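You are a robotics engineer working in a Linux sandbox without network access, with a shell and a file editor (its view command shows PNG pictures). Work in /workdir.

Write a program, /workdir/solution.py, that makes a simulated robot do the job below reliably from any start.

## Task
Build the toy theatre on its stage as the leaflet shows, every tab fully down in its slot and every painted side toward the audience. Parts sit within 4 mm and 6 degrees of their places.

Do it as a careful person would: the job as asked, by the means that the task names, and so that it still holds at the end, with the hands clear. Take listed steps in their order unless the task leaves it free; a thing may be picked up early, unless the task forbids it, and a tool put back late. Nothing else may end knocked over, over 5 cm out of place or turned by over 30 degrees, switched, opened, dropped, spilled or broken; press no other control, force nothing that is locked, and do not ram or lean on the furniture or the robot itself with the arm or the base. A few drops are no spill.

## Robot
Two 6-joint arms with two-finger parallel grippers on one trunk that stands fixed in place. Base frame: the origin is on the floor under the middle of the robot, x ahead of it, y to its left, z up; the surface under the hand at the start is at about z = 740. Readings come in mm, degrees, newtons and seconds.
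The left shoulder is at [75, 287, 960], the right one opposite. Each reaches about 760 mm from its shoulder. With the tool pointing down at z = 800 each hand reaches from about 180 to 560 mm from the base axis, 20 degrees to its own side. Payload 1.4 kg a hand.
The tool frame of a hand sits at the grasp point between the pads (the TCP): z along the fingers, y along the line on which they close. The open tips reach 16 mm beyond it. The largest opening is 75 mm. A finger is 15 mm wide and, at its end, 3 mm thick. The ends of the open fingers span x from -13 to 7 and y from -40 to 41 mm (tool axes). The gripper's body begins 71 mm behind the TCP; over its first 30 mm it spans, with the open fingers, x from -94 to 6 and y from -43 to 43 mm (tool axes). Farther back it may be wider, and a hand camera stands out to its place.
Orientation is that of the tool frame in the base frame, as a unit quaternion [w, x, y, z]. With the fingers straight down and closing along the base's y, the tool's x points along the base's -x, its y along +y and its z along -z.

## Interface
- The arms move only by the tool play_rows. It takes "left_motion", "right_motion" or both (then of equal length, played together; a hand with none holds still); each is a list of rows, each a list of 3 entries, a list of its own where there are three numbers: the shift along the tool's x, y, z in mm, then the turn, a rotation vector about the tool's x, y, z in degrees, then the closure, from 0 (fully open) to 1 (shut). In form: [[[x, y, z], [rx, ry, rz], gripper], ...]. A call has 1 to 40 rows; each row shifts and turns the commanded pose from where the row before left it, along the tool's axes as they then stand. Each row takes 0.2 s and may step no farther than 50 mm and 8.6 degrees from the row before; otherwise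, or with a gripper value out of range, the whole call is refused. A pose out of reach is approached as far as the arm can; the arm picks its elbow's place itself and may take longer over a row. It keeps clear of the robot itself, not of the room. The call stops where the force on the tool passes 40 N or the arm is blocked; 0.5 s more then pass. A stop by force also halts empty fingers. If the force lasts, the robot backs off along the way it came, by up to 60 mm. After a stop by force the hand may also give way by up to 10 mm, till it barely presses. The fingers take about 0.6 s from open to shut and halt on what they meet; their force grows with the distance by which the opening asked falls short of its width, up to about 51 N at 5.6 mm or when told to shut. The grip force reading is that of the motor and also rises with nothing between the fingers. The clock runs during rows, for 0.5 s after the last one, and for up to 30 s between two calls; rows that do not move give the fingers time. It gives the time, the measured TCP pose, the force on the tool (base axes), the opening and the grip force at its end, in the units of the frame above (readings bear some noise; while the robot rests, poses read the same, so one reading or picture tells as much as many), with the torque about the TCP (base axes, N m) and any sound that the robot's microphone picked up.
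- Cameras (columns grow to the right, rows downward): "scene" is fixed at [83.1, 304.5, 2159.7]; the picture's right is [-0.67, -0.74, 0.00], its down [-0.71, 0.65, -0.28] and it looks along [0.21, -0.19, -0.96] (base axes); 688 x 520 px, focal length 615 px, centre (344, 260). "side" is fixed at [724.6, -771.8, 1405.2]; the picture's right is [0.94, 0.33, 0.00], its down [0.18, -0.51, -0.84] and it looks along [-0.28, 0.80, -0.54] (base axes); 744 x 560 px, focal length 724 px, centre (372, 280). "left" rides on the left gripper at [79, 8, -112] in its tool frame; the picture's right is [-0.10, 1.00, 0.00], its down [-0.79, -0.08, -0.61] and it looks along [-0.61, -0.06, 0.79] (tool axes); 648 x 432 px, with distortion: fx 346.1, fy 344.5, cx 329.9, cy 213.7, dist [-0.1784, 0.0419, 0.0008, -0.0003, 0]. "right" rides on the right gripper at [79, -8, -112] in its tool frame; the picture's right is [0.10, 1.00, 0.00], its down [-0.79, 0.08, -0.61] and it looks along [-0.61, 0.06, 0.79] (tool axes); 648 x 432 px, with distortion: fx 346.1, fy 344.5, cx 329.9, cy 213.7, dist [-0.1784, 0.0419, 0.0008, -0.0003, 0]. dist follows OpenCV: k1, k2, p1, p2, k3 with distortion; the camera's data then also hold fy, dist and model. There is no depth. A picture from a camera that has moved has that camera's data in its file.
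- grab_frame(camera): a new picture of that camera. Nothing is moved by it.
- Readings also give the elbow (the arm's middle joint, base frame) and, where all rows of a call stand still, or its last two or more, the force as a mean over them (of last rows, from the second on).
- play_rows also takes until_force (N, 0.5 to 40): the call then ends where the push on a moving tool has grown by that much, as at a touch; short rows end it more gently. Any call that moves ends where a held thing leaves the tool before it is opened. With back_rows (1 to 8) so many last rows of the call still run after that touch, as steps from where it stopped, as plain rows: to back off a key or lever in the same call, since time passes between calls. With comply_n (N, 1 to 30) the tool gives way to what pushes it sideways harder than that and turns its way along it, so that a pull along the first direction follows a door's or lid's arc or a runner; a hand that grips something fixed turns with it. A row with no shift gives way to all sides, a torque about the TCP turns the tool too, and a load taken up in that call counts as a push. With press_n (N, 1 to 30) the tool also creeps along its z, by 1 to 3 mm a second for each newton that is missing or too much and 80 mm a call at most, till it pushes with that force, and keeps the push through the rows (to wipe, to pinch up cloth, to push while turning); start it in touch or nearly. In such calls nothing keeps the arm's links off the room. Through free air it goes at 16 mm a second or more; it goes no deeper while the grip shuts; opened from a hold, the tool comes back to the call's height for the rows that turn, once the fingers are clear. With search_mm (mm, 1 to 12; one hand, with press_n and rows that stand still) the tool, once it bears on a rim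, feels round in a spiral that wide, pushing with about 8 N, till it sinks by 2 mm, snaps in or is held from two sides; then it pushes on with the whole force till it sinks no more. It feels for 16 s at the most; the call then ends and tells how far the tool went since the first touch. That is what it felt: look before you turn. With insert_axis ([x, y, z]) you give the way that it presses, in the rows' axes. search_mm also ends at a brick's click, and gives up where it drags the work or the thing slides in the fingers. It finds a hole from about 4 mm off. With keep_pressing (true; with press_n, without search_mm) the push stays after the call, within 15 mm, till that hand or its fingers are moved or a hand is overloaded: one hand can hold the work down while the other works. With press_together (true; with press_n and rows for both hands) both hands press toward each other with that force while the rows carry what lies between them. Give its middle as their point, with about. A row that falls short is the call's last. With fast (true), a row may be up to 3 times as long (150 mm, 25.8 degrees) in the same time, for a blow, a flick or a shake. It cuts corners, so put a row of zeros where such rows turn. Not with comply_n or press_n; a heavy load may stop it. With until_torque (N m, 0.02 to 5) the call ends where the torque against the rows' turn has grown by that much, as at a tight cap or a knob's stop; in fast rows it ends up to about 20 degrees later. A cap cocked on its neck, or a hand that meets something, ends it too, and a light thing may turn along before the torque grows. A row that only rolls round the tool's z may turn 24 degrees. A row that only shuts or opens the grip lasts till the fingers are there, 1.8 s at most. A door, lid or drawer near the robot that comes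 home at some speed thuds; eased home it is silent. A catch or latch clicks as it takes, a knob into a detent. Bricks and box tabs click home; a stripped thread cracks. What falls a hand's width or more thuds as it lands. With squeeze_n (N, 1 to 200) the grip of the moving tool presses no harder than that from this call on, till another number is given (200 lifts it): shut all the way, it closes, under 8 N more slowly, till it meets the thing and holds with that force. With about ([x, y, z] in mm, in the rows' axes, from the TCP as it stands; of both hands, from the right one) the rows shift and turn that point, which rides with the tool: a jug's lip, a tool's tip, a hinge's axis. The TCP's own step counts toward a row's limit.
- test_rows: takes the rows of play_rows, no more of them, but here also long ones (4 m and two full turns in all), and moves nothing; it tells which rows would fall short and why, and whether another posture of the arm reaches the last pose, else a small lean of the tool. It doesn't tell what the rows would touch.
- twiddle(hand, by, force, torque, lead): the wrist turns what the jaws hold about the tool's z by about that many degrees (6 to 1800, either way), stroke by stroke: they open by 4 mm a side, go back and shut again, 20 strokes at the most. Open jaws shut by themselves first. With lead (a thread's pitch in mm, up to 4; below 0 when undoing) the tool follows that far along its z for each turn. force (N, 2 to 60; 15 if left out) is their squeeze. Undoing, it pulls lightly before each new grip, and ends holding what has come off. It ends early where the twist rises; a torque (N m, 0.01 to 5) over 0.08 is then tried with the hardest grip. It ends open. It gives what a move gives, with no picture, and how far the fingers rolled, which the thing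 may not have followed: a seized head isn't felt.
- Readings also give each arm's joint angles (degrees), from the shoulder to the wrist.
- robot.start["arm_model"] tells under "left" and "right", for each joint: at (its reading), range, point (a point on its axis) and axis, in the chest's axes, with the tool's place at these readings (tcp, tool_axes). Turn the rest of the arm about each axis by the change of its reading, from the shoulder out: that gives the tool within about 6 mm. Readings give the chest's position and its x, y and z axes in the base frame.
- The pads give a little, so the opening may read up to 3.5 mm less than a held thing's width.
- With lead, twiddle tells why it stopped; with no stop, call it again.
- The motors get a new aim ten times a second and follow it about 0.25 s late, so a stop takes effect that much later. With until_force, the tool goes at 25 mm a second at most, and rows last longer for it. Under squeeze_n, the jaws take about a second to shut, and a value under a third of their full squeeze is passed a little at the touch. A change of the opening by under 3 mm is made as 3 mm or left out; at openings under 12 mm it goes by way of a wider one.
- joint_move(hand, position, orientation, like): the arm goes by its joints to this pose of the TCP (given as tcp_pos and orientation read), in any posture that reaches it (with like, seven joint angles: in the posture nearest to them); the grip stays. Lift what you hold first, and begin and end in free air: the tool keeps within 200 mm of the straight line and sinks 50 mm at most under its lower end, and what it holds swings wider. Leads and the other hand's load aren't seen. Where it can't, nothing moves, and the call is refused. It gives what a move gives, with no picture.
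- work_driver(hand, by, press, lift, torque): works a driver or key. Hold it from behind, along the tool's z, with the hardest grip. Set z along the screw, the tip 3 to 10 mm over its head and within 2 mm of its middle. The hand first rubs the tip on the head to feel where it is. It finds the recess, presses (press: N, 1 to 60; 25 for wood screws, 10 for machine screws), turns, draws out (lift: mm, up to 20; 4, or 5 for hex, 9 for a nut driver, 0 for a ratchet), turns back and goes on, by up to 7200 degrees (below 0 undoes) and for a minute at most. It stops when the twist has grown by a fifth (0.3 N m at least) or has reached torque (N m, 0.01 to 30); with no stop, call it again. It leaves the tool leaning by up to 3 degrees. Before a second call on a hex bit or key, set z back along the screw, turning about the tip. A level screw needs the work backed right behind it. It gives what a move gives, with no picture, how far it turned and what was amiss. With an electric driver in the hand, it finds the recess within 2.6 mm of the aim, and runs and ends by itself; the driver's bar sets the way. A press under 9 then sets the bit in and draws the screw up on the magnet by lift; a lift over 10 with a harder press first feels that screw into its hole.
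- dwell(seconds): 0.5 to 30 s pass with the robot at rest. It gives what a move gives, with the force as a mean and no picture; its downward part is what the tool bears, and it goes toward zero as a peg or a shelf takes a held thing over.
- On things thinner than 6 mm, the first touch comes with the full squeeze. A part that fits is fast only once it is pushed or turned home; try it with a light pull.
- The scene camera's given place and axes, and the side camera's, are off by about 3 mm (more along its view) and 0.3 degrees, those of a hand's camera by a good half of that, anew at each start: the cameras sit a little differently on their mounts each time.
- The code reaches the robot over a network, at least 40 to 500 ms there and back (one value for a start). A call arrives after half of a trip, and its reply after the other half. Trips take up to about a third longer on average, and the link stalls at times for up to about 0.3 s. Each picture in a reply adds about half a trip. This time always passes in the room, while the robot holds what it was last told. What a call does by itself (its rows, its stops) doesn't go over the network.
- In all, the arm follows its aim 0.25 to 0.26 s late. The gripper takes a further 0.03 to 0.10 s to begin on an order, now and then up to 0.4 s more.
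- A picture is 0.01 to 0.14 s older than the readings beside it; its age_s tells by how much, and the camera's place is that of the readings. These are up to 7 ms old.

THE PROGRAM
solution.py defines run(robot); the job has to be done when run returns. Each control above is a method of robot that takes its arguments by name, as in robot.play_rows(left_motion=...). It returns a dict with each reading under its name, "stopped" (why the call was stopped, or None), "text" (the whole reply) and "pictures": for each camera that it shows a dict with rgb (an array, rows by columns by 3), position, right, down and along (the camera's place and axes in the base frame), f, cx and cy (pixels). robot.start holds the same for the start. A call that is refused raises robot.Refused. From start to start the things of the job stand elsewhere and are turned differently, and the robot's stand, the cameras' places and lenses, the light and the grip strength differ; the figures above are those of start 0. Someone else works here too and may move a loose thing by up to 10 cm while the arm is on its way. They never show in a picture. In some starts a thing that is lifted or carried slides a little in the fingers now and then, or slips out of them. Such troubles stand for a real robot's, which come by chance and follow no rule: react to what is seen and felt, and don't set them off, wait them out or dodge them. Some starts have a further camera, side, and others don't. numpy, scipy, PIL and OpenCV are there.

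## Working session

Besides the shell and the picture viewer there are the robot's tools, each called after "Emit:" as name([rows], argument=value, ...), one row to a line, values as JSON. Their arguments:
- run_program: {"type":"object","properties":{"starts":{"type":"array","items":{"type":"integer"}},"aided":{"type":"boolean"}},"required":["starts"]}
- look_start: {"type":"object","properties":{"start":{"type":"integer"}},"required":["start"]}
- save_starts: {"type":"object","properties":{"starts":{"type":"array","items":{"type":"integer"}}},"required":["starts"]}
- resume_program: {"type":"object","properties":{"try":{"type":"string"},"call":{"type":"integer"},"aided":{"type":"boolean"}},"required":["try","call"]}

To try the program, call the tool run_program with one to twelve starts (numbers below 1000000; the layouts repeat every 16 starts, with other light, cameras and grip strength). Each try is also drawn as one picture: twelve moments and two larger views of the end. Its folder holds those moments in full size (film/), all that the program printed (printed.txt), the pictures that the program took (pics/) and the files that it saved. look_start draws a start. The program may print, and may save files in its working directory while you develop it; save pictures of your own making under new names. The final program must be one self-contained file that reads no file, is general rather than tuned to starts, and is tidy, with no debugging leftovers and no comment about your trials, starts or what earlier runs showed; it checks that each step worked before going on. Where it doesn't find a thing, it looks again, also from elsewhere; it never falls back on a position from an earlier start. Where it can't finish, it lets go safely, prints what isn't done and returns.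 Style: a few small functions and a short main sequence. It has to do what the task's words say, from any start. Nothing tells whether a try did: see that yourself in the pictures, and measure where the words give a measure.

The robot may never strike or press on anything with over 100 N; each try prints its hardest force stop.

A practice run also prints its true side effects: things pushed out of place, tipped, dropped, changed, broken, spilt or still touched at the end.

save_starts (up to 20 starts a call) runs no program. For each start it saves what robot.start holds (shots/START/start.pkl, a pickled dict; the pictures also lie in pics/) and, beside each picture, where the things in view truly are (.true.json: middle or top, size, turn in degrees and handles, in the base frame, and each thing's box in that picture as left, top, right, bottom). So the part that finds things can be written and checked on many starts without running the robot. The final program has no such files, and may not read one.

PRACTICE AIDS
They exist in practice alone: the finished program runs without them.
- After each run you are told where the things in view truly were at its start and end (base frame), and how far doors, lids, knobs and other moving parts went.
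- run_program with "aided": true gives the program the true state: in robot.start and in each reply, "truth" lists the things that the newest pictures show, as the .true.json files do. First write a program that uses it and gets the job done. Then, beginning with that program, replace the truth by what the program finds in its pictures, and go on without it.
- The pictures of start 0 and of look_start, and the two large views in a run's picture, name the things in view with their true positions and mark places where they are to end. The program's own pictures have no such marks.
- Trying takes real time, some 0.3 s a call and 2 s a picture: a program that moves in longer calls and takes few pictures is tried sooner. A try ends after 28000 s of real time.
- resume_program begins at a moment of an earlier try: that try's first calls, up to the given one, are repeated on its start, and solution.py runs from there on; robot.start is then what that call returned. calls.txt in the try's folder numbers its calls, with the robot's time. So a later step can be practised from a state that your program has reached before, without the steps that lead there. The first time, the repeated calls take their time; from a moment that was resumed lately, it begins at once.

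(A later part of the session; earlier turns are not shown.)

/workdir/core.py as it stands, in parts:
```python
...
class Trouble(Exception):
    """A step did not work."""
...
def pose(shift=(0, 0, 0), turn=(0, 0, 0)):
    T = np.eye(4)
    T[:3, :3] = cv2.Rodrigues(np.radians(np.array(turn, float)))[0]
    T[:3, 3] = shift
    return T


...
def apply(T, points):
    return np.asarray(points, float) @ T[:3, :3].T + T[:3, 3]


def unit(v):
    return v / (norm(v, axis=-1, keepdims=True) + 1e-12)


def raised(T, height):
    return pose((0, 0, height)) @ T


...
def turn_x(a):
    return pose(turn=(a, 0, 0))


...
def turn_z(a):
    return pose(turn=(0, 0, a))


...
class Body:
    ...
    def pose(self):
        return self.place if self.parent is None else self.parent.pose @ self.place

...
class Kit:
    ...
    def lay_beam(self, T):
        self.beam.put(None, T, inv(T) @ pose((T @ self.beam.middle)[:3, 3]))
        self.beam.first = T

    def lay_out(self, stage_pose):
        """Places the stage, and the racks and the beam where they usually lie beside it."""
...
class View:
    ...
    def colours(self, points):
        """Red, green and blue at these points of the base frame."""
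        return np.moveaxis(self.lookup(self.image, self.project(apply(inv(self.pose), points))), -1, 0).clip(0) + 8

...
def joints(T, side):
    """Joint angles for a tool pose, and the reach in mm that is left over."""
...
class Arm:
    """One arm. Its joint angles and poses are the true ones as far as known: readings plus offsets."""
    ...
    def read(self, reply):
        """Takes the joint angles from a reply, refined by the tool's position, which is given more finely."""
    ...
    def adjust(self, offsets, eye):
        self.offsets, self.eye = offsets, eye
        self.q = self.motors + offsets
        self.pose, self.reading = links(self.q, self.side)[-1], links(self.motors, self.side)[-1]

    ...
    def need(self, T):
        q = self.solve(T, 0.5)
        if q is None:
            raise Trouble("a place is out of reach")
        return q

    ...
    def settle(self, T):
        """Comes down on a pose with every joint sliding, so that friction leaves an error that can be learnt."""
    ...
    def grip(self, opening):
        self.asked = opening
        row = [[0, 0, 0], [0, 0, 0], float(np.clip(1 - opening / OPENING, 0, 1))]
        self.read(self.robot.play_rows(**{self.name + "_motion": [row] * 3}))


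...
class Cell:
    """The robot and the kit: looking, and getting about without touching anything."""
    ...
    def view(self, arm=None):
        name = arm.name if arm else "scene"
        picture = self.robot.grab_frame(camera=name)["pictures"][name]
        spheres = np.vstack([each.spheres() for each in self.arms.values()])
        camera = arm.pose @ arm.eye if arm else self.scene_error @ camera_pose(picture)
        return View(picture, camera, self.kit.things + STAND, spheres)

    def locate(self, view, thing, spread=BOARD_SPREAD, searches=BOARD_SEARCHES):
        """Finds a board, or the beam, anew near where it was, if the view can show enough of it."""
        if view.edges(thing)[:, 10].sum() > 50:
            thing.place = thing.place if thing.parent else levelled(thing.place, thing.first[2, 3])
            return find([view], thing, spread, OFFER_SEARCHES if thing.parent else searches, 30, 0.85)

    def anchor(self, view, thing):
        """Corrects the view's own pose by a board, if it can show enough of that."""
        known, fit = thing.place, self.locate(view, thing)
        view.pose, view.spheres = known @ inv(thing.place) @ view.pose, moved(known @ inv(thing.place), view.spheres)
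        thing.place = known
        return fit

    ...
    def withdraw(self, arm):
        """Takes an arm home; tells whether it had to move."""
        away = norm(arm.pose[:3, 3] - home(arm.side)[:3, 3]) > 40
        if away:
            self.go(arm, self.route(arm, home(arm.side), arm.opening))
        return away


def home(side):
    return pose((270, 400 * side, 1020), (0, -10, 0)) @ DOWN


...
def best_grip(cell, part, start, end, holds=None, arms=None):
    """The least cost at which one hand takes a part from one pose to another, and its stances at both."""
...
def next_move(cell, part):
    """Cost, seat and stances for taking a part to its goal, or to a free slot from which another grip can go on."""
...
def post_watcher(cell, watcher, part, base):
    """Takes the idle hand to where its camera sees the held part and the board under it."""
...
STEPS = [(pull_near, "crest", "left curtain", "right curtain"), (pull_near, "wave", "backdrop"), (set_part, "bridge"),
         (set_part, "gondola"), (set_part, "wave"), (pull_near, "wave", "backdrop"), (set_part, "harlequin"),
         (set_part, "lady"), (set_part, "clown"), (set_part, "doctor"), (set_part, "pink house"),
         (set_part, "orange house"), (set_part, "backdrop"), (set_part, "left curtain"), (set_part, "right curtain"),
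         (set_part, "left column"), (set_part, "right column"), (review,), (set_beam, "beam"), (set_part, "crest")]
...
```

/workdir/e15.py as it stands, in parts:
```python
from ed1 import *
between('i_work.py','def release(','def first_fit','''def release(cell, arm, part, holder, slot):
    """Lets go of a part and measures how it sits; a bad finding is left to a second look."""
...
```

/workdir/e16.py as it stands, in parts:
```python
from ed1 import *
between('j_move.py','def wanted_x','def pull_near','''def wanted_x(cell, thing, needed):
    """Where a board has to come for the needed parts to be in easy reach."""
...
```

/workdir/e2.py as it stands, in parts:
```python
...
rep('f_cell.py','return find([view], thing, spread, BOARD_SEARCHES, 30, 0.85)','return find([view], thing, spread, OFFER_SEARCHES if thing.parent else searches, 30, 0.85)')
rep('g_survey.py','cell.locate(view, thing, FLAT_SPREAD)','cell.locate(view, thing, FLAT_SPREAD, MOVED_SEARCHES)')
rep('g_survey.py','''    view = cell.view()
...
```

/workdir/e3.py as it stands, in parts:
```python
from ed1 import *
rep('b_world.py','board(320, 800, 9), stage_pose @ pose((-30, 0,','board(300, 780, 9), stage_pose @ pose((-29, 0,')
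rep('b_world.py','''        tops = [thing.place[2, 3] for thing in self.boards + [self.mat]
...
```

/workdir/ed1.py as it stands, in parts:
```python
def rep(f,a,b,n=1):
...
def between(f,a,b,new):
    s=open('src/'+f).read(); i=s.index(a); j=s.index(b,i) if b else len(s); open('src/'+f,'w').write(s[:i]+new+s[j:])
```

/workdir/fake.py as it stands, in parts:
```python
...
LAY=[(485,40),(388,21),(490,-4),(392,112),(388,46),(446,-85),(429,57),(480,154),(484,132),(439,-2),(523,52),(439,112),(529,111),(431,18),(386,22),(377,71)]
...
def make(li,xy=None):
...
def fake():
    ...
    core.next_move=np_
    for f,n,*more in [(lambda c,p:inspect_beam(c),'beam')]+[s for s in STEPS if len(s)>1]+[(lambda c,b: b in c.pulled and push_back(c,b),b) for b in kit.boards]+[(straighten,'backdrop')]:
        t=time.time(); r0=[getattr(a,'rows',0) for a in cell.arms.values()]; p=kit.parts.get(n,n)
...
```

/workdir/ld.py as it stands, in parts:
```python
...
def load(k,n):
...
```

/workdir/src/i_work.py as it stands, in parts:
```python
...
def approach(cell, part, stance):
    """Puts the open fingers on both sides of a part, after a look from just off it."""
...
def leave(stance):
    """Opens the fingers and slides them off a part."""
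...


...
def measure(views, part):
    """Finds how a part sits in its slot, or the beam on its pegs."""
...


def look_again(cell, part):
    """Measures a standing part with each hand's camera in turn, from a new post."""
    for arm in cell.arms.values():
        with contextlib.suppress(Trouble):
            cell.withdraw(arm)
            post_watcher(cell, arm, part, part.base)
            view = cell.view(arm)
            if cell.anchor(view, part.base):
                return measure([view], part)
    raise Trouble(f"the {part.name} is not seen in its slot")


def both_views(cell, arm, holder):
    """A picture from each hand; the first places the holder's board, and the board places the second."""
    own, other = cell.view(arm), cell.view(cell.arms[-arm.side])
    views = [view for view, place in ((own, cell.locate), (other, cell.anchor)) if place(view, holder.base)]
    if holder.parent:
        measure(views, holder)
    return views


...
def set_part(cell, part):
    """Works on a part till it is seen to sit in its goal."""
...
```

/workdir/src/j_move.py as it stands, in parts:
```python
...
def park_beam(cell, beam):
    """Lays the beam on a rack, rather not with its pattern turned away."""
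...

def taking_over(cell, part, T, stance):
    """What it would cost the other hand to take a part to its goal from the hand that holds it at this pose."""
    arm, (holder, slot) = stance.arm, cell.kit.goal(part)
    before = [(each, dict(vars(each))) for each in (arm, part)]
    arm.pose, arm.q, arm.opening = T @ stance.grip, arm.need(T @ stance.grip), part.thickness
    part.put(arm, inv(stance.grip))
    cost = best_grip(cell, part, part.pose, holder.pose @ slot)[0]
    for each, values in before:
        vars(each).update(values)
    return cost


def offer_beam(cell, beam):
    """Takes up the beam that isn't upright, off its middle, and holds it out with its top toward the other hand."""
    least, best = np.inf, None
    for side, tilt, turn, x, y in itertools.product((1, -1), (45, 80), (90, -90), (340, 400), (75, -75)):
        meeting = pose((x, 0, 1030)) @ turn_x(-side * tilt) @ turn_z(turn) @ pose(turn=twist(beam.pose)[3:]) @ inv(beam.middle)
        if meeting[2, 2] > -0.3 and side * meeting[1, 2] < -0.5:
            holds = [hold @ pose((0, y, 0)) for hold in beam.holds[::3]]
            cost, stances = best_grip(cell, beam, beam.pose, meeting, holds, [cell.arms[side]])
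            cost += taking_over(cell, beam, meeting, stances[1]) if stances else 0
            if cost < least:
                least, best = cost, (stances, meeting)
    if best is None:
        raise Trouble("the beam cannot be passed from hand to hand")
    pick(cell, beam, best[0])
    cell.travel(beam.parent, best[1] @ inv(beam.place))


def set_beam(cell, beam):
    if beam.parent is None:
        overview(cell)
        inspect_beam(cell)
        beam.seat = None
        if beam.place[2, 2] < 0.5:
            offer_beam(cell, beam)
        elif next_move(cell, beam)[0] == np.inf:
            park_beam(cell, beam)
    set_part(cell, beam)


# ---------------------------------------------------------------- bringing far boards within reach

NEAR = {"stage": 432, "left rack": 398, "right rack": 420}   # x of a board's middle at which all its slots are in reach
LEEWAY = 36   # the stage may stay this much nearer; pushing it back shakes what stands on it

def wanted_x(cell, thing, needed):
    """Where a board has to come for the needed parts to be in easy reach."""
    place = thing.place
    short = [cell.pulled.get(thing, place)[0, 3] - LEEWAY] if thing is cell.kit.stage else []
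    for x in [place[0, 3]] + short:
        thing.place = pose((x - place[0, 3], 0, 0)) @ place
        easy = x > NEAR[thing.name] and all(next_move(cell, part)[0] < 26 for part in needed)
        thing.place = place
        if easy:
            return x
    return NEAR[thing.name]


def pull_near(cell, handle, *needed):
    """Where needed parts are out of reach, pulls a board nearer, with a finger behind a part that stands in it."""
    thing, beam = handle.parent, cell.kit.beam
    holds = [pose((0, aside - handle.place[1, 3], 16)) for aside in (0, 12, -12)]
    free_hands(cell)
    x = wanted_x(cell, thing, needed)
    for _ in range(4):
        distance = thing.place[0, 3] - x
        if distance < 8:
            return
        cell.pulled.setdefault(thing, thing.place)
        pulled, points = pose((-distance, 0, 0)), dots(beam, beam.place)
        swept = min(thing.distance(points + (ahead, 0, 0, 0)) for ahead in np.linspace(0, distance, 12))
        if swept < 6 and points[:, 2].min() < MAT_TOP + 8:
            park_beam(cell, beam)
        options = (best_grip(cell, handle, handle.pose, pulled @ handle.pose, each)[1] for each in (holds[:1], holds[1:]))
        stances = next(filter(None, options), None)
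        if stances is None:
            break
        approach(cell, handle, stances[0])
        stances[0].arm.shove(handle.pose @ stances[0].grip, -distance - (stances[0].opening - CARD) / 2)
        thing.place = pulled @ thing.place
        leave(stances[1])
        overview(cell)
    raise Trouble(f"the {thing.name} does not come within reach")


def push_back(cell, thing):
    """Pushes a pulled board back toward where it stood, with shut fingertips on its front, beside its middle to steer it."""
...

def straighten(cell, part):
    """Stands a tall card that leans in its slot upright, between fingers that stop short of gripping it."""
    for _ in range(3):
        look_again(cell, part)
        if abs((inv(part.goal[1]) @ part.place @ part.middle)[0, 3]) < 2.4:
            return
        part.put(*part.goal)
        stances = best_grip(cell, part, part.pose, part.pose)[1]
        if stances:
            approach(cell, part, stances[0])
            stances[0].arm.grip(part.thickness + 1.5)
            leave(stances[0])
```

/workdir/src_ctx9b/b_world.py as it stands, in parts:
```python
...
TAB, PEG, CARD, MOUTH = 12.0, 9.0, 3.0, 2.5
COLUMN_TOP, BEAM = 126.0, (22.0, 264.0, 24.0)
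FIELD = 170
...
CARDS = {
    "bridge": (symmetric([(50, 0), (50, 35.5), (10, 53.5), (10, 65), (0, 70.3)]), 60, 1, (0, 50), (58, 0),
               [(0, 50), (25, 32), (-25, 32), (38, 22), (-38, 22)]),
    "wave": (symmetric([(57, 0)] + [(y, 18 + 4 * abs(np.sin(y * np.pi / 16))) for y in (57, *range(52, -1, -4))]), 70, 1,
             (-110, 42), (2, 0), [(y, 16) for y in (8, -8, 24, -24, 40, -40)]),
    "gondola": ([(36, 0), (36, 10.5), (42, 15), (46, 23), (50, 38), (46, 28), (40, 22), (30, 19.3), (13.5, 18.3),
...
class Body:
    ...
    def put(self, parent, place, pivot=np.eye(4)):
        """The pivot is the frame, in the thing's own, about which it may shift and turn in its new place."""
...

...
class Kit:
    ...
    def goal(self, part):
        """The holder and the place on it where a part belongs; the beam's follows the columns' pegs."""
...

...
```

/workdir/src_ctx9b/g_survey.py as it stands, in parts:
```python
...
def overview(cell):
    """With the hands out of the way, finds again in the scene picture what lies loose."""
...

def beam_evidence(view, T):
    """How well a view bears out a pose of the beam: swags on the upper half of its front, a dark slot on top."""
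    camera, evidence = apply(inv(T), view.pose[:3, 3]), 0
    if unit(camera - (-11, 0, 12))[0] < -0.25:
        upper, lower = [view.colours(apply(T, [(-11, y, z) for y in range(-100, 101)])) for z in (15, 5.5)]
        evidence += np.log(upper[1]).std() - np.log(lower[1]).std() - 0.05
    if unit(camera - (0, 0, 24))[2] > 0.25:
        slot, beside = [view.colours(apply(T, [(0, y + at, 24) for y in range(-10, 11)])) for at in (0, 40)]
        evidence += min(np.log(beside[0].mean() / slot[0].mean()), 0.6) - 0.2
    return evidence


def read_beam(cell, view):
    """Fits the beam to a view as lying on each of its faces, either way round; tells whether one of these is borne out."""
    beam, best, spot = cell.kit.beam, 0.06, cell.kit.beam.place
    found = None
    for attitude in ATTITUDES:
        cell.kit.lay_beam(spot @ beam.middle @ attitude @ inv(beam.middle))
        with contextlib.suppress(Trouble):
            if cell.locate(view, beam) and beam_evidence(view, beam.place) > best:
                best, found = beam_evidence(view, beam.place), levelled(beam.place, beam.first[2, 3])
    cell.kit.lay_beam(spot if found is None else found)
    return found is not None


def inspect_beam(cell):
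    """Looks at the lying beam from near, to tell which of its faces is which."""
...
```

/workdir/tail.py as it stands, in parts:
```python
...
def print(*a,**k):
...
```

View /workdir/v/f.png

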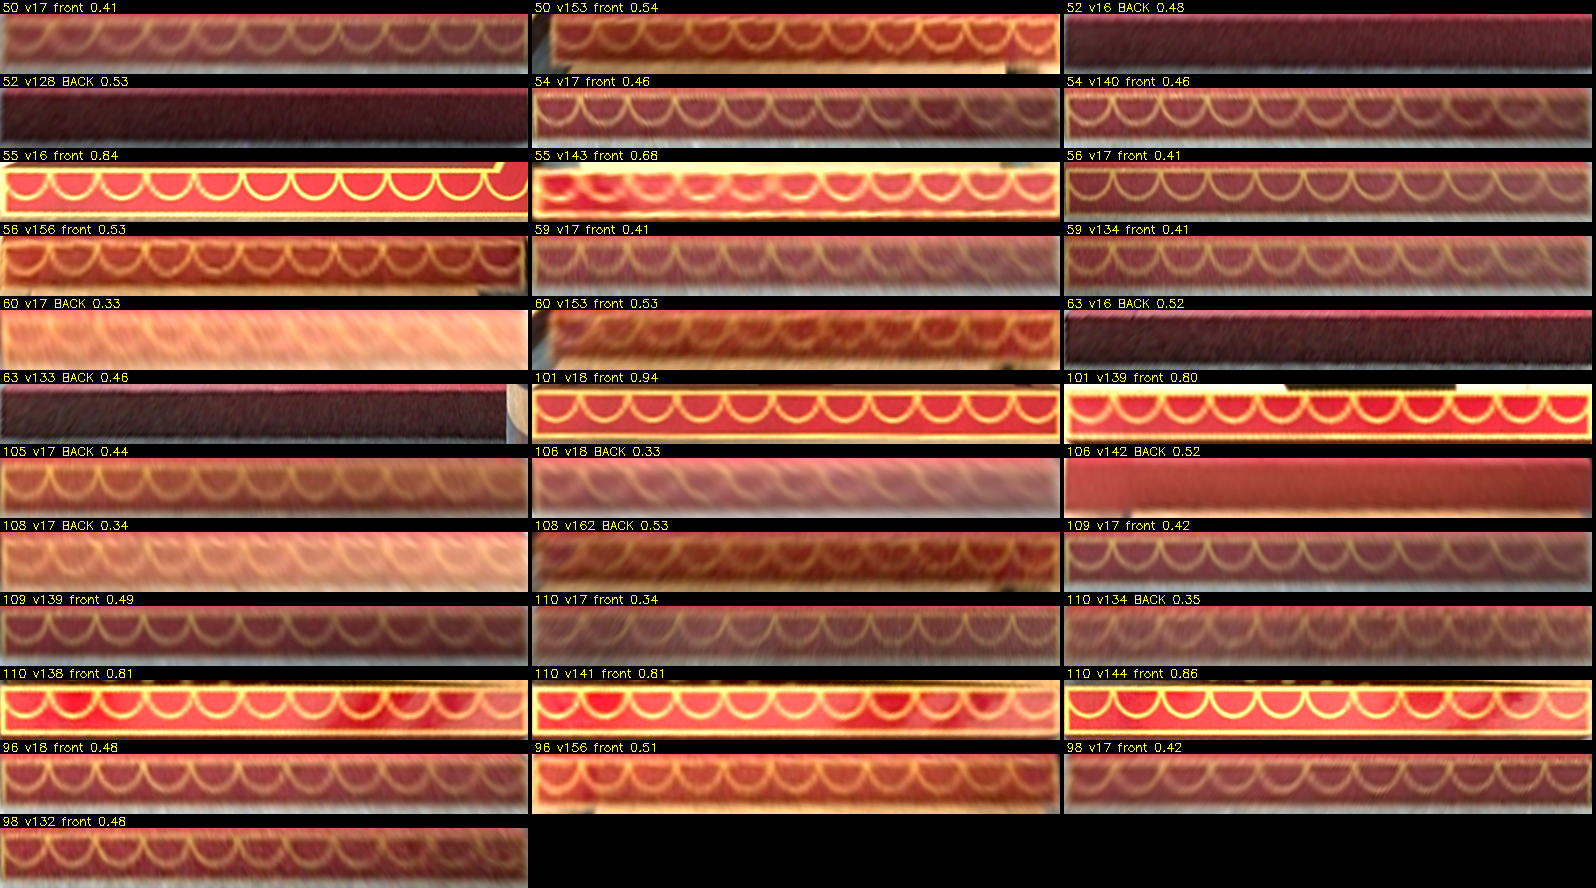

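```bash
cd /workdir; cat > t89.py <<'E'
from ld import *
def periodic(view,T,x):
    bands=[]
    for heights in ((13,15,17),(3,4.5,6)):
        red,green,_=view.colours(apply(T,[[(x,y,z) for y in range(-120,120)] for z in heights]))
        g=np.log(green/red).astype('f4') if MODE else np.log(green).astype('f4')
        g=cv2.blur(g,(3,1))-cv2.blur(g,(24,1)); bands.append(g)
    cov=[(g[:,24:]*g[:,:-24]).mean() for g in bands]; var=sum((g*g).mean() for g in bands)
    return (cov[0]-cov[1])/var
import os
if not os.path.exists('faces2.pkl'):
  out=[]
  for d in sorted(glob.glob('runs/026_*')+glob.glob('runs/033_*')):
    k=(int(d[5:8]),int(d.split('start')[1])); L=open(d+'/log.txt').read().split('\n')
    for i,l in enumerate(L):
        if l.startswith('beam t'):
            n=int(l.split()[3][1:]); x=np.array(l.split('[')[1].strip(']').split(),float); out.append((k,n,x))
  pickle.dump(out,open('faces2.pkl','wb'))
for k,n,x in pickle.load(open('faces2.pkl','rb')):
    cell,v=load(k,n); kit=cell.kit; b=kit.beam; kit.lay_beam(kit.stage.first@pose(x[:3],x[3:]))
    try: cell.locate(v,b)
    except Trouble: continue
    for S in (b.place,b.place@turn_z(180)):
        if -unit(apply(inv(S),v.pose[:3,3])-(-11,0,12))[0]>0.25:
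            r=[]
            for MODE in (0,1): r+=[periodic(v,S,-11),periodic(v,S@b.middle@turn_x(180)@inv(b.middle),-11)]
            print('%d/%d'%(k[1],n),np.array(r),end=' | ')
E
python3 t89.py; python3 - <<'E'
import cv2,glob,numpy as np
ims=[]
for s in (108,106,96,98):
    f=sorted(glob.glob('/workdir/runs/033_start%d/pics/*_[lr]*.png'%s),key=lambda f:int(f.split('/')[-1].split('_')[0]))
    import re
    L=open('/workdir/runs/033_start%d/log.txt'%s).read(); n=int(re.findall(r'fit v(\d+) crest',L)[0])
    allf=[x for x in sorted(glob.glob('/workdir/runs/033_start%d/pics/*.png'%s),key=lambda f:int(f.split('/')[-1].split('_')[0])) if '/000' not in x]
    im=cv2.imread(allf[n-1])[:300]; cv2.putText(im,str(s),(5,20),0,0.7,(0,255,255),2); ims.append(im)
cv2.imwrite('/workdir/v/f.png',np.vstack([np.hstack(ims[:2]),np.hstack(ims[2:])]))
E
```

```text
50/17 [ 0.78 -0.19  0.68 -0.21] | 50/153 [ 0.69 -0.04  0.69 -0.02] | 52/16 [0.02 0.07 0.01 0.01] | 52/128 [ 0.01 -0.05  0.02  0.01] | 54/17 [ 0.81 -0.08  0.74 -0.12] | 54/140 [ 0.83 -0.1   0.77 -0.12] | 55/16 [ 0.96  0.06  0.97 -0.01] | 55/143 [0.81 0.09 0.76 0.06] | 56/17 [ 0.9  -0.06  0.85 -0.11] | 56/156 [ 0.63 -0.11  0.6  -0.09] | 59/17 [ 0.73 -0.22  0.62 -0.16] | 59/134 [ 0.83 -0.15  0.75 -0.12] | 60/17 [ 0.46 -0.14  0.36 -0.14] | 60/153 [ 0.57 -0.16  0.59 -0.18] | 63/16 [0.02 0.06 0.04 0.04] | 63/133 [ 0.04 -0.    0.08 -0.07] | 101/18 [0.97 0.09 0.97 0.06] | 101/139 [ 0.98 -0.11  0.99 -0.17] | 105/17 [ 0.46 -0.02  0.33  0.  ] | 106/18 [0.32 0.   0.12 0.08] | 106/142 [-0.2  -0.04 -0.19 -0.15] | 108/17 [ 0.48 -0.06  0.34 -0.06] | 108/162 [ 0.28 -0.12  0.24 -0.02] | 109/17 [ 0.85 -0.2   0.79 -0.22] | 109/139 [ 0.85 -0.09  0.79 -0.11] | 110/17 [ 0.77 -0.23  0.64 -0.25] | 110/134 [ 0.63 -0.2   0.54 -0.23] | 110/138 [0.73 0.04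 0.66 0.03] | 110/141 [ 0.72 -0.02  0.65 -0.05] | 110/144 [ 0.89 -0.01  0.88 -0.09] | 96/18 [ 0.86 -0.15  0.77 -0.09] | 96/156 [ 0.73 -0.1   0.64 -0.04] | 98/17 [ 0.83 -0.12  0.78 -0.17] | 98/132 [ 0.76 -0.09  0.71 -0.04] | 
```

View /workdir/v/f.png

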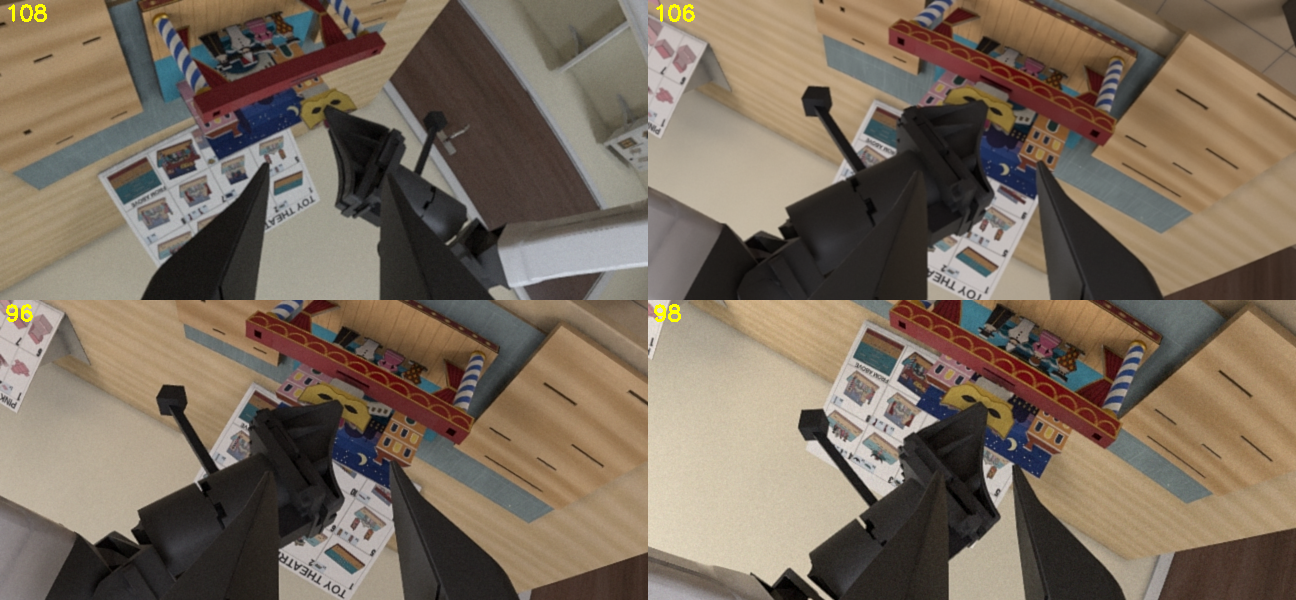

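```bash
cd /workdir; cat > e17.py <<'E'
from ed1 import *
between('g_survey.py','def beam_evidence','def read_beam','''def swags(view, T):
    """How clearly (up to 1) the front of a beam in this pose shows the row of swags on its upper half."""
    bands = []
    for heights in ((13, 15, 17), (3, 4.5, 6)):
        green = np.log(view.colours(apply(T, [[(-11, y, z) for y in range(-120, 120)] for z in heights]))[1])
        ripple = cv2.blur(green, (5, 1)) - cv2.blur(green, (SWAG, 1))
        limit = np.quantile(np.abs(ripple), 0.8)
        bands.append(ripple.clip(-limit, limit))
    upper, lower = [(band[:, SWAG:] * band[:, :-SWAG]).mean() for band in bands]
    return (upper - max(lower, 0)) / (np.square(bands).mean((1, 2)).max() + 1e-9)


def beam_evidence(view, T):
    """How well a view bears out a pose of the beam: swags on its front, none on its back, a dark slot on top."""
    camera, evidence = apply(inv(T), view.pose[:3, 3]), 0
    if unit(camera - (-11, 0, 12))[0] < -0.25:
        evidence += swags(view, T) - 0.2
    if unit(camera - (11, 0, 12))[0] > 0.25:
        evidence -= max(swags(view, T @ turn_z(180)) - 0.2, 0)
    if unit(camera - (0, 0, 24))[2] > 0.25:
        slot, beside = [view.colours(apply(T, [(0, y + at, 24) for y in range(-10, 11)])) for at in (0, 40)]
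        evidence += min(np.log(beside[0].mean() / slot[0].mean()), 0.6) - 0.2
    return evidence


''')
rep('b_world.py','COLUMN_TOP, BEAM = 126.0, (22.0, 264.0, 24.0)','COLUMN_TOP, BEAM, SWAG = 126.0, (22.0, 264.0, 24.0), 24')
between('i_work.py','def look_again','def both_views','''def looks(cell, part):
    """Measures a standing part with each hand's camera in turn, from a new post, and gives the views."""
    for arm in cell.arms.values():
        with contextlib.suppress(Trouble):
            cell.withdraw(arm)
            post_watcher(cell, arm, part, part.base)
            view = cell.view(arm)
            if cell.anchor(view, part.base):
                measure([view], part)
                yield view


def look_again(cell, part):
    if not any(looks(cell, part)):
        raise Trouble(f"the {part.name} is not seen in its slot")


''')
between('j_move.py','def taking_over','def offer_beam','''@contextlib.contextmanager
def imagined(things):
    """Lets these things be moved in thought only."""
    before = [(each, dict(vars(each))) for each in things]
    try:
        yield
    finally:
        for each, values in before:
            vars(each).update(values)


def taking_over(cell, part, T, stance):
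    """What it would cost the other hand to take a part to its goal from the hand that holds it at this pose."""
    arm, (holder, slot) = stance.arm, cell.kit.goal(part)
    with imagined([arm, part]):
        arm.pose, arm.q, arm.opening = T @ stance.grip, arm.need(T @ stance.grip), part.thickness
        part.put(arm, inv(stance.grip))
        return best_grip(cell, part, part.pose, holder.pose @ slot)[0]


''')
between('j_move.py','def set_beam','# ---------------------------------------------------------------- bringing','''def faces_away(cell, beam):
    """Whether the beam on the columns is seen from the front, and shows no swags there."""
    seen = False
    for view in looks(cell, beam):
        if swags(view, beam.pose) > 0.25:
            return False
        seen = True
    return seen


def set_beam(cell, beam):
    if beam.parent is None:
        overview(cell)
        inspect_beam(cell)
        beam.seat = None
        if beam.place[2, 2] < 0.5:
            offer_beam(cell, beam)
        elif next_move(cell, beam)[0] == np.inf:
            park_beam(cell, beam)
    set_part(cell, beam)
    if faces_away(cell, beam):
        beam.place = beam.place @ turn_z(180)
        raise Trouble("its pattern faces away")


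''')
between('j_move.py','def wanted_x','def pull_near','''def reach_cost(cell, needed, places):
    """What the hardest of these parts would cost in its turn, were some boards a little farther than these x."""
    worst = 0
    with imagined(cell.kit.things):
        for thing, x in places.items():
            thing.place = pose((min(x - thing.place[0, 3], 0) + 6, 0, 0)) @ thing.place
        for part in map(cell.kit.parts.get, CARDS):
            worst = max(worst, next_move(cell, part)[0] if part in needed else 0)
            part.put(*part.goal)
    return max(worst, EASY)


def wanted_x(cell, thing, needed):
    """The x to which a board has to come for the needed parts to be in easy reach."""
    stage, now, near = cell.kit.stage, thing.place[0, 3], NEAR[thing.name]
    if reach_cost(cell, needed, {thing: now}) == EASY:
        return now
    start = cell.pulled.get(thing, thing.place)[0, 3]
    options = [start - LEEWAY] * (thing is stage) + [near, near - 15, near - 30]
    return min((min(max(x, start - FARTHEST), now) for x in options),
               key=lambda x: reach_cost(cell, needed, {stage: NEAR["stage"], thing: x}))


''')
rep('j_move.py','''in reach
LEEWAY''','''in reach
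EASY, FARTHEST = 26, 120   # the cost of a move that needs no pull; the longest pull that leaves a board on the mat
LEEWAY''')
between('j_move.py','def straighten',None,'''def straighten(cell, part):
    """Stands a tall card that leans in its slot upright, between fingers that stop short of gripping it."""
    aside = 0
    for _ in range(4):
        look_again(cell, part)
        lean = (inv(part.goal[1]) @ part.place @ part.middle)[0, 3]
        if abs(lean) < 2.4:
            return
        part.put(*part.goal)
        stances = best_grip(cell, part, part.pose, part.pose)[1]
        if stances:
            approach(cell, part, stances[0])
            for _ in range(2):
                stances[0].arm.settle(part.pose @ pose((aside, 0, 0)) @ stances[0].grip)
            stances[0].arm.grip(part.thickness + 1.5)
            leave(stances[0])
        aside -= 1.5 * np.sign(lean)


''')
E
python3 e17.py; ./build.sh; cat > t90.py <<'E'
from ld import *
for k,n,x in pickle.load(open('faces2.pkl','rb')):
    cell,v=load(k,n); kit=cell.kit; b=kit.beam; kit.lay_beam(kit.stage.first@pose(x[:3],x[3:]))
    try: cell.locate(v,b)
    except Trouble: continue
    for S in (b.place,b.place@turn_z(180)):
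        if -unit(apply(inv(S),v.pose[:3,3])-(-11,0,12))[0]>0.25:
            print('%d/%d %.2f %.2f'%(k[1],n,swags(v,S),swags(v,S@b.middle@turn_x(180)@inv(b.middle))),end=' | ')
print()
import re
for d in sorted(glob.glob('runs/026_*')+glob.glob('runs/033_*')):
    k=(int(d[5:8]),int(d.split('start')[1])); m=re.findall(r'fit v(\d+) crest',open(d+'/log.txt').read())
    if m:
        cell,v=load(k,int(m[0])); cell.anchor(v,cell.kit.stage); print(k[1],'%.2f'%swags(v,cell.kit.beam.pose),end=' | ')
E
python3 t90.py
```

```text
50/17 0.93 -0.17 | 50/153 0.89 0.08 | 52/16 -0.09 -0.10 | 52/128 -0.12 -0.14 | 54/17 0.94 0.17 | 54/140 0.94 0.13 | 55/16 0.98 0.36 | 55/143 0.94 0.29 | 56/17 0.97 0.27 | 56/156 0.90 0.03 | 59/17 0.90 -0.16 | 59/134 0.95 -0.07 | 60/17 0.65 -0.21 | 60/153 0.80 -0.23 | 63/16 -0.00 0.11 | 63/133 0.12 -0.04 | 101/18 0.99 0.43 | 101/139 1.00 0.09 | 105/17 0.69 0.27 | 106/18 0.63 0.11 | 106/142 -0.26 -0.09 | 108/17 0.73 0.03 | 108/162 0.42 -0.13 | 109/17 0.96 -0.09 | 109/139 0.95 0.19 | 110/17 0.91 -0.09 | 110/134 0.83 -0.14 | 110/138 0.85 0.14 | 110/141 0.84 0.11 | 110/144 0.93 0.20 | 96/18 0.96 0.04 | 96/156 0.91 -0.03 | 98/17 0.96 0.12 | 98/132 0.90 0.05 | 
50 0.97 | 52 0.97 | 54 0.99 | 55 0.99 | 56 0.96 | 59 0.97 | 60 1.00 | 63 0.97 | 101 0.96 | 106 0.98 | 108 0.02 | 109 0.97 | 96 0.98 | 98 0.99 | 
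```

```bash
cd /workdir; python3 - <<'E'
from ed1 import *
rep('g_survey.py','evidence += swags(view, T) - 0.2','evidence += swags(view, T) - 0.28')
rep('g_survey.py','turn_z(180)) - 0.2, 0)','turn_z(180)) - 0.28, 0)')
rep('j_move.py','beam.pose) > 0.25:','beam.pose) > 0.4:')
E
./build.sh; grep -h "^cal" runs/02[2-6]*/log.txt runs/033*/log.txt | python3 -c "
import sys,re,numpy as np
A=[]
for l in sys.stdin:
    A+=[np.array(x.split(','),float) for x in re.findall(r'array\(\[(.*?)\]\)',l)]
A=np.array(A); print(len(A),A.mean(0).round(1),A.std(0).round(1),np.abs(A).max(0))"
cat > mc.py <<'E'
"""mc.py seed0 count [layouts]: planner-only runs with random offsets"""
from dbg import *
import fake,core,sys,traceback
fake.fake()
def play(self,commands,**o):
    self.motors=commands[-1]-self.offsets; self.opening=self.asked; self.adjust(self.offsets,self.eye)
Arm.play=play
Cell.route=lambda s,arm,T,o:[arm.need(T)]
core.post_watcher=lambda *a:None; core.inspect_beam=lambda c:None; core.looks=lambda c,p:iter([1]); core.faces_away=lambda *a:False
def settle(self,T):
    self.need(raised(T,10)); self.play([self.need(T)]); self.aim=T,np.zeros(6),np.zeros(6)
Arm.settle=settle
L=list(map(int,sys.argv[3:])) or range(16)
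for seed in range(int(sys.argv[1]),int(sys.argv[1])+int(sys.argv[2])):
    li=L[seed%len(L)]; rng=np.random.default_rng(seed); t=time.time()
    cell=fake.make(li,np.array(fake.LAY[li])+rng.normal(0,(7,9))); kit=cell.kit
    R=pose(kit.stage.place[:3,3])@turn_z(rng.normal(0,1.8))@pose(-kit.stage.place[:3,3]); b=R@kit.beam.place; kit.lay_out(R@kit.stage.place); kit.lay_beam(b)
    for a in cell.arms.values():
        a.offsets=rng.normal(0,(1.8,1,0.8,2.8,2.3,2.3)); a.play([joints(home(a.side),a.side)[0]])
    out=[]; o=core.next_move; pk=core.pick
    def pick(cell,part,st):
        c=st[0].cost+st[1].cost
        if c>19: out.append('%s:%.0f'%(part.name,c))
        pk(cell,part,st)
    core.pick=pick
    for f,*ns in [s for s in STEPS if len(s)>1]:
        ps=[kit.parts[n] for n in ns]; p=ps[0]; b=p.parent; x0=b and b.place[0,3]
        try:
            getattr(core,f.__name__)(cell,*ps)
            if f is pull_near and x0-b.place[0,3]>1:
                out.append('[%s %.0f>%.0f]'%(b.name[0],x0,b.place[0,3])); b.place=pose((rng.uniform(-2,6),rng.normal(0,2),0))@b.place@turn_z(rng.normal(0,0.7))
        except Trouble as e:
            out.append('\n   !!%s %s: %s %s'%(f.__name__,p.name,e,[fr.name for fr in traceback.extract_tb(e.__traceback__)][2:]))
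            if f is not pull_near: p.put(*kit.goal(p))
            for a in cell.arms.values(): a.play([joints(home(a.side),a.side)[0]])
    core.pick=pk
    for b in cell.pulled:
        try: push_back(cell,b)
        except Trouble as e: out.append('\n   !!push %s'%e)
    bd=kit.parts['backdrop']
    if best_grip(cell,bd,bd.pose,bd.pose)[1] is None: out.append('!!nostraighten')
    print(seed,'L%d'%li,' '.join(out),'%.0fs'%(time.time()-t),flush=True)
E
export OMP_NUM_THREADS=1 OPENBLAS_NUM_THREADS=1; (timeout 560 python3 mc.py 0 16 > mc_a.txt 2>&1 &  timeout 560 python3 mc.py 16 16 > mc_b.txt 2>&1; wait); cat mc_a.txt mc_b.txt | cut -c1-200
```

```text
48 [ 0.3 -0.2  0.5 -0.2  0.7  0.3] [1.2 0.3 0.3 1.4 1.6 2.2] [2.5 0.9 1.1 4.5 3.9 4.7]
Traceback (most recent call last):
  File "/workdir/mc.py", line 16, in <module>
    cell=fake.make(li,np.array(fake.LAY[li])+rng.normal(0,(7,9))); kit=cell.kit
  File "/workdir/fake.py", line 9, in make
    kit.lay_out(pose((*(xy or LAY[li]),771)))
                        ^^^^^^^^^^^^^
ValueError: The truth value of an array with more than one element is ambiguous. Use a.any() or a.all()
Traceback (most recent call last):
  File "/workdir/mc.py", line 16, in <module>
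    cell=fake.make(li,np.array(fake.LAY[li])+rng.normal(0,(7,9))); kit=cell.kit
  File "/workdir/fake.py", line 9, in make
    kit.lay_out(pose((*(xy or LAY[li]),771)))
                        ^^^^^^^^^^^^^
ValueError: The truth value of an array with more than one element is ambiguous. Use a.any() or a.all()
```

```bash
cd /workdir; ls; wc -l src/*.py; cat mc.py; cat fake.py
```

```text
S.pkl
b2_0.pkl
b2_1.pkl
b3_0.pkl
b3_1.pkl
b4_0.pkl
b4_1.pkl
bench
bench0.py
bench1.py
bench2.py
bench3.py
bench4.py
build.sh
cal13.pkl
cam13.pkl
core.py
dbg.py
dbgtail.py
e1.py
e10.py
e11.py
e12.py
e13.py
e14.py
e15.py
e16.py
e17.py
e2.py
e3.py
e9.py
ed1.py
faces.pkl
faces2.pkl
fake.py
geo.py
kin.py
layouts.txt
ld.py
lib0.py
lib1.py
mc.py
mc_a.txt
mc_b.txt
mk.py
pics
rect.pkl
runs
sh.py
shots
solution.py
src
src_ctx3
src_ctx5a
src_ctx6a
src_ctx7a
src_ctx8a
src_ctx8b
src_ctx9a
src_ctx9b
start0
stats.py
t1.py
t10.py
t11.py
t12.py
t13.py
t14.py
t15.py
t16.py
t17.py
t18.py
t19.py
t2.py
t20.py
t21.py
t22.py
t23.py
t24.py
t25.py
t26.py
t27.py
t28.py
t28b.py
t29.py
t3.py
t30.py
t31.py
t4.py
t40.py
t41.py
t42.py
t43.py
t5.py
t50.py
t51.py
t52.py
t53.py
t54.py
t55.py
t56.py
t57.py
t58.py
t59.py
t6.py
t60.py
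t61.py
t62.py
t63.py
t64.py
t65.py
t66.py
t67.py
t68.py
t69.py
t7.py
t70.py
t71.py
t72.py
t73.py
t74.py
t75.py
t76.py
t77.py
t78.py
t79.py
t8.py
t80.py
t81.py
t82.py
t83.py
t84.py
t85.py
t86.py
t87.py
t88.py
t89.py
t9.py
t90.py
tail.py
tail0.py
tail1.py
tail2.py
tail3.py
track.py
v
views13.pkl
vis.py
zoom.py
zoom2.py
   70 src/a_geo.py
  228 src/b_world.py
  203 src/c_vision.py
   86 src/d_kin.py
  136 src/e_arm.py
  145 src/f_cell.py
  178 src/g_survey.py
  151 src/h_plan.py
  218 src/i_work.py
  236 src/j_move.py
   91 src/k_main.py
 1742 total
"""mc.py seed0 count [layouts]: planner-only runs with random offsets"""
from dbg import *
import fake,core,sys,traceback
fake.fake()
def play(self,commands,**o):
    self.motors=commands[-1]-self.offsets; self.opening=self.asked; self.adjust(self.offsets,self.eye)
Arm.play=play
Cell.route=lambda s,arm,T,o:[arm.need(T)]
core.post_watcher=lambda *a:None; core.inspect_beam=lambda c:None; core.looks=lambda c,p:iter([1]); core.faces_away=lambda *a:False
def settle(self,T):
    self.need(raised(T,10)); self.play([self.need(T)]); self.aim=T,np.zeros(6),np.zeros(6)
Arm.settle=settle
L=list(map(int,sys.argv[3:])) or range(16)
for seed in range(int(sys.argv[1]),int(sys.argv[1])+int(sys.argv[2])):
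    li=L[seed%len(L)]; rng=np.random.default_rng(seed); t=time.time()
    cell=fake.make(li,np.array(fake.LAY[li])+rng.normal(0,(7,9))); kit=cell.kit
    R=pose(kit.stage.place[:3,3])@turn_z(rng.normal(0,1.8))@pose(-kit.stage.place[:3,3]); b=R@kit.beam.place; kit.lay_out(R@kit.stage.place); kit.lay_beam(b)
    for a in cell.arms.values():
        a.offsets=rng.normal(0,(1.8,1,0.8,2.8,2.3,2.3)); a.play([joints(home(a.side),a.side)[0]])
    out=[]; o=core.next_move; pk=core.pick
    def pick(cell,part,st):
        c=st[0].cost+st[1].cost
        if c>19: out.append('%s:%.0f'%(part.name,c))
        pk(cell,part,st)
    core.pick=pick
    for f,*ns in [s for s in STEPS if len(s)>1]:
        ps=[kit.parts[n] for n in ns]; p=ps[0]; b=p.parent; x0=b and b.place[0,3]
        try:
            getattr(core,f.__name__)(cell,*ps)
            if f is pull_near and x0-b.place[0,3]>1:
                out.append('[%s %.0f>%.0f]'%(b.name[0],x0,b.place[0,3])); b.place=pose((rng.uniform(-2,6),rng.normal(0,2),0))@b.place@turn_z(rng.normal(0,0.7))
        except Trouble as e:
            out.append('\n   !!%s %s: %s %s'%(f.__name__,p.name,e,[fr.name for fr in traceback.extract_tb(e.__traceback__)][2:]))
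            if f is not pull_near: p.put(*kit.goal(p))
            for a in cell.arms.values(): a.play([joints(home(a.side),a.side)[0]])
    core.pick=pk
    for b in cell.pulled:
        try: push_back(cell,b)
        except Trouble as e: out.append('\n   !!push %s'%e)
    bd=kit.parts['backdrop']
    if best_grip(cell,bd,bd.pose,bd.pose)[1] is None: out.append('!!nostraighten')
    print(seed,'L%d'%li,' '.join(out),'%.0fs'%(time.time()-t),flush=True)
"""offline stand-in for the robot: perfect arms, no pictures"""
from dbg import *
import core
LAY=[(485,40),(388,21),(490,-4),(392,112),(388,46),(446,-85),(429,57),(480,154),(484,132),(439,-2),(523,52),(439,112),(529,111),(431,18),(386,22),(377,71)]
BEAMS={5:(-218,118,1),7:(-215,160,1),12:(-172,82,0),4:(-180,-32,0),13:(-152,0,0)}
class R: pass
def make(li,xy=None):
    r=R(); r.start=pickle.load(open(f'shots/{li}/start.pkl','rb')); cell=Cell(r); kit=cell.kit
    kit.lay_out(pose((*(xy or LAY[li]),771)))
    x,y,roll=BEAMS.get(li,(-152,0,0)); kit.beam.place=turn_z(180)@turn_y(90) if roll else pose(); kit.lay_beam(kit.lying(kit.stage.place@pose((x,y,0))))
    for a in cell.arms.values(): a.motors=joints(home(a.side),a.side)[0]; a.adjust(a.offsets,a.eye); a.command=a.reading; a.opening=a.asked=20
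    return cell
def play(self,commands,**o):
    self.rows=getattr(self,'rows',0)+len(commands); self.motors=commands[-1]; self.opening=self.asked; self.adjust(self.offsets,self.eye)
def grip(self,o): self.asked=self.opening=o
def gname(G):
    z=G[:3,2]; return 'pinch(%.0f,%.0f) z=(%.2f,%.2f,%.2f) cam(%.1f,%.1f)'%(*apply(G,(-1,0,5))[1:],*z,*G[:2,0])
def fake():
    Arm.play=play; core.FRICTION[:]=0; Arm.grip=grip; core.gripped=lambda *a:True
    Cell.view=lambda s,a=None:None; Cell.locate=lambda *a:None; Cell.anchor=lambda *a:None; core.find=lambda *a:None
    core.spot_beam=lambda *a:None; core.beam_evidence=lambda v,T:1; Cell.locate=lambda *a:True
if __name__=='__main__':
  import sys,traceback
  fake(); Q=[0]; V='-v' in sys.argv
  for li in map(int,[a for a in sys.argv[1:] if a[0]!='-']):
    cell=make(li); print('layout',li,LAY[li],end='\n' if V else ' '); kit=cell.kit
    o=core.next_move
    def np_(cell,part):
        t=time.time(); r=o(cell,part); c,(h,s),st=r
        if st is None: return r
        arm,G=st[0].arm,st[0].grip
        if Q[0]: pass
        elif V: print('  %-14s'%part.name,arm.name,'->',h.name,s[:2,3],'cost %.1f'%c,gname(G),'open',[x.opening for x in st],'%.1fs'%(time.time()-t),end=' ')
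        else: print('%s:%s%.0f'%(part.name[:4] if ' ' not in part.name else part.name[0]+part.name.split()[1][:3],arm.name[0].upper(),c),end=' ')
        return r
    core.next_move=np_
    for f,n,*more in [(lambda c,p:inspect_beam(c),'beam')]+[s for s in STEPS if len(s)>1]+[(lambda c,b: b in c.pulled and push_back(c,b),b) for b in kit.boards]+[(straighten,'backdrop')]:
        t=time.time(); r0=[getattr(a,'rows',0) for a in cell.arms.values()]; p=kit.parts.get(n,n)
        try:
            b=p.parent; x0=b and b.place[0,3]; b0=kit.beam.place; Q[0]=f is pull_near; f(cell,p,*[kit.parts[m] for m in more])
            if f is pull_near and x0!=b.place[0,3]: print('[pull %s %.0f%s]'%(b.name,x0-b.place[0,3],' parked' if norm(b0-kit.beam.place)>5 else ''),end=' ')
        except Trouble as e:
            print('\n   !!',f.__name__,p.name,'TROUBLE',e,[fr.name for fr in traceback.extract_tb(e.__traceback__)][1:],end=' ')
            if f in(set_part,set_beam): p.put(*kit.goal(p))
            for a in cell.arms.values(): a.motors=joints(home(a.side),a.side)[0]; a.adjust(a.offsets,a.eye)
        if V: print('| %.1fs rows'%(time.time()-t),[getattr(a,'rows',0)-x for a,x in zip(cell.arms.values(),r0)])
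    core.next_move=o; print(flush=True)
```

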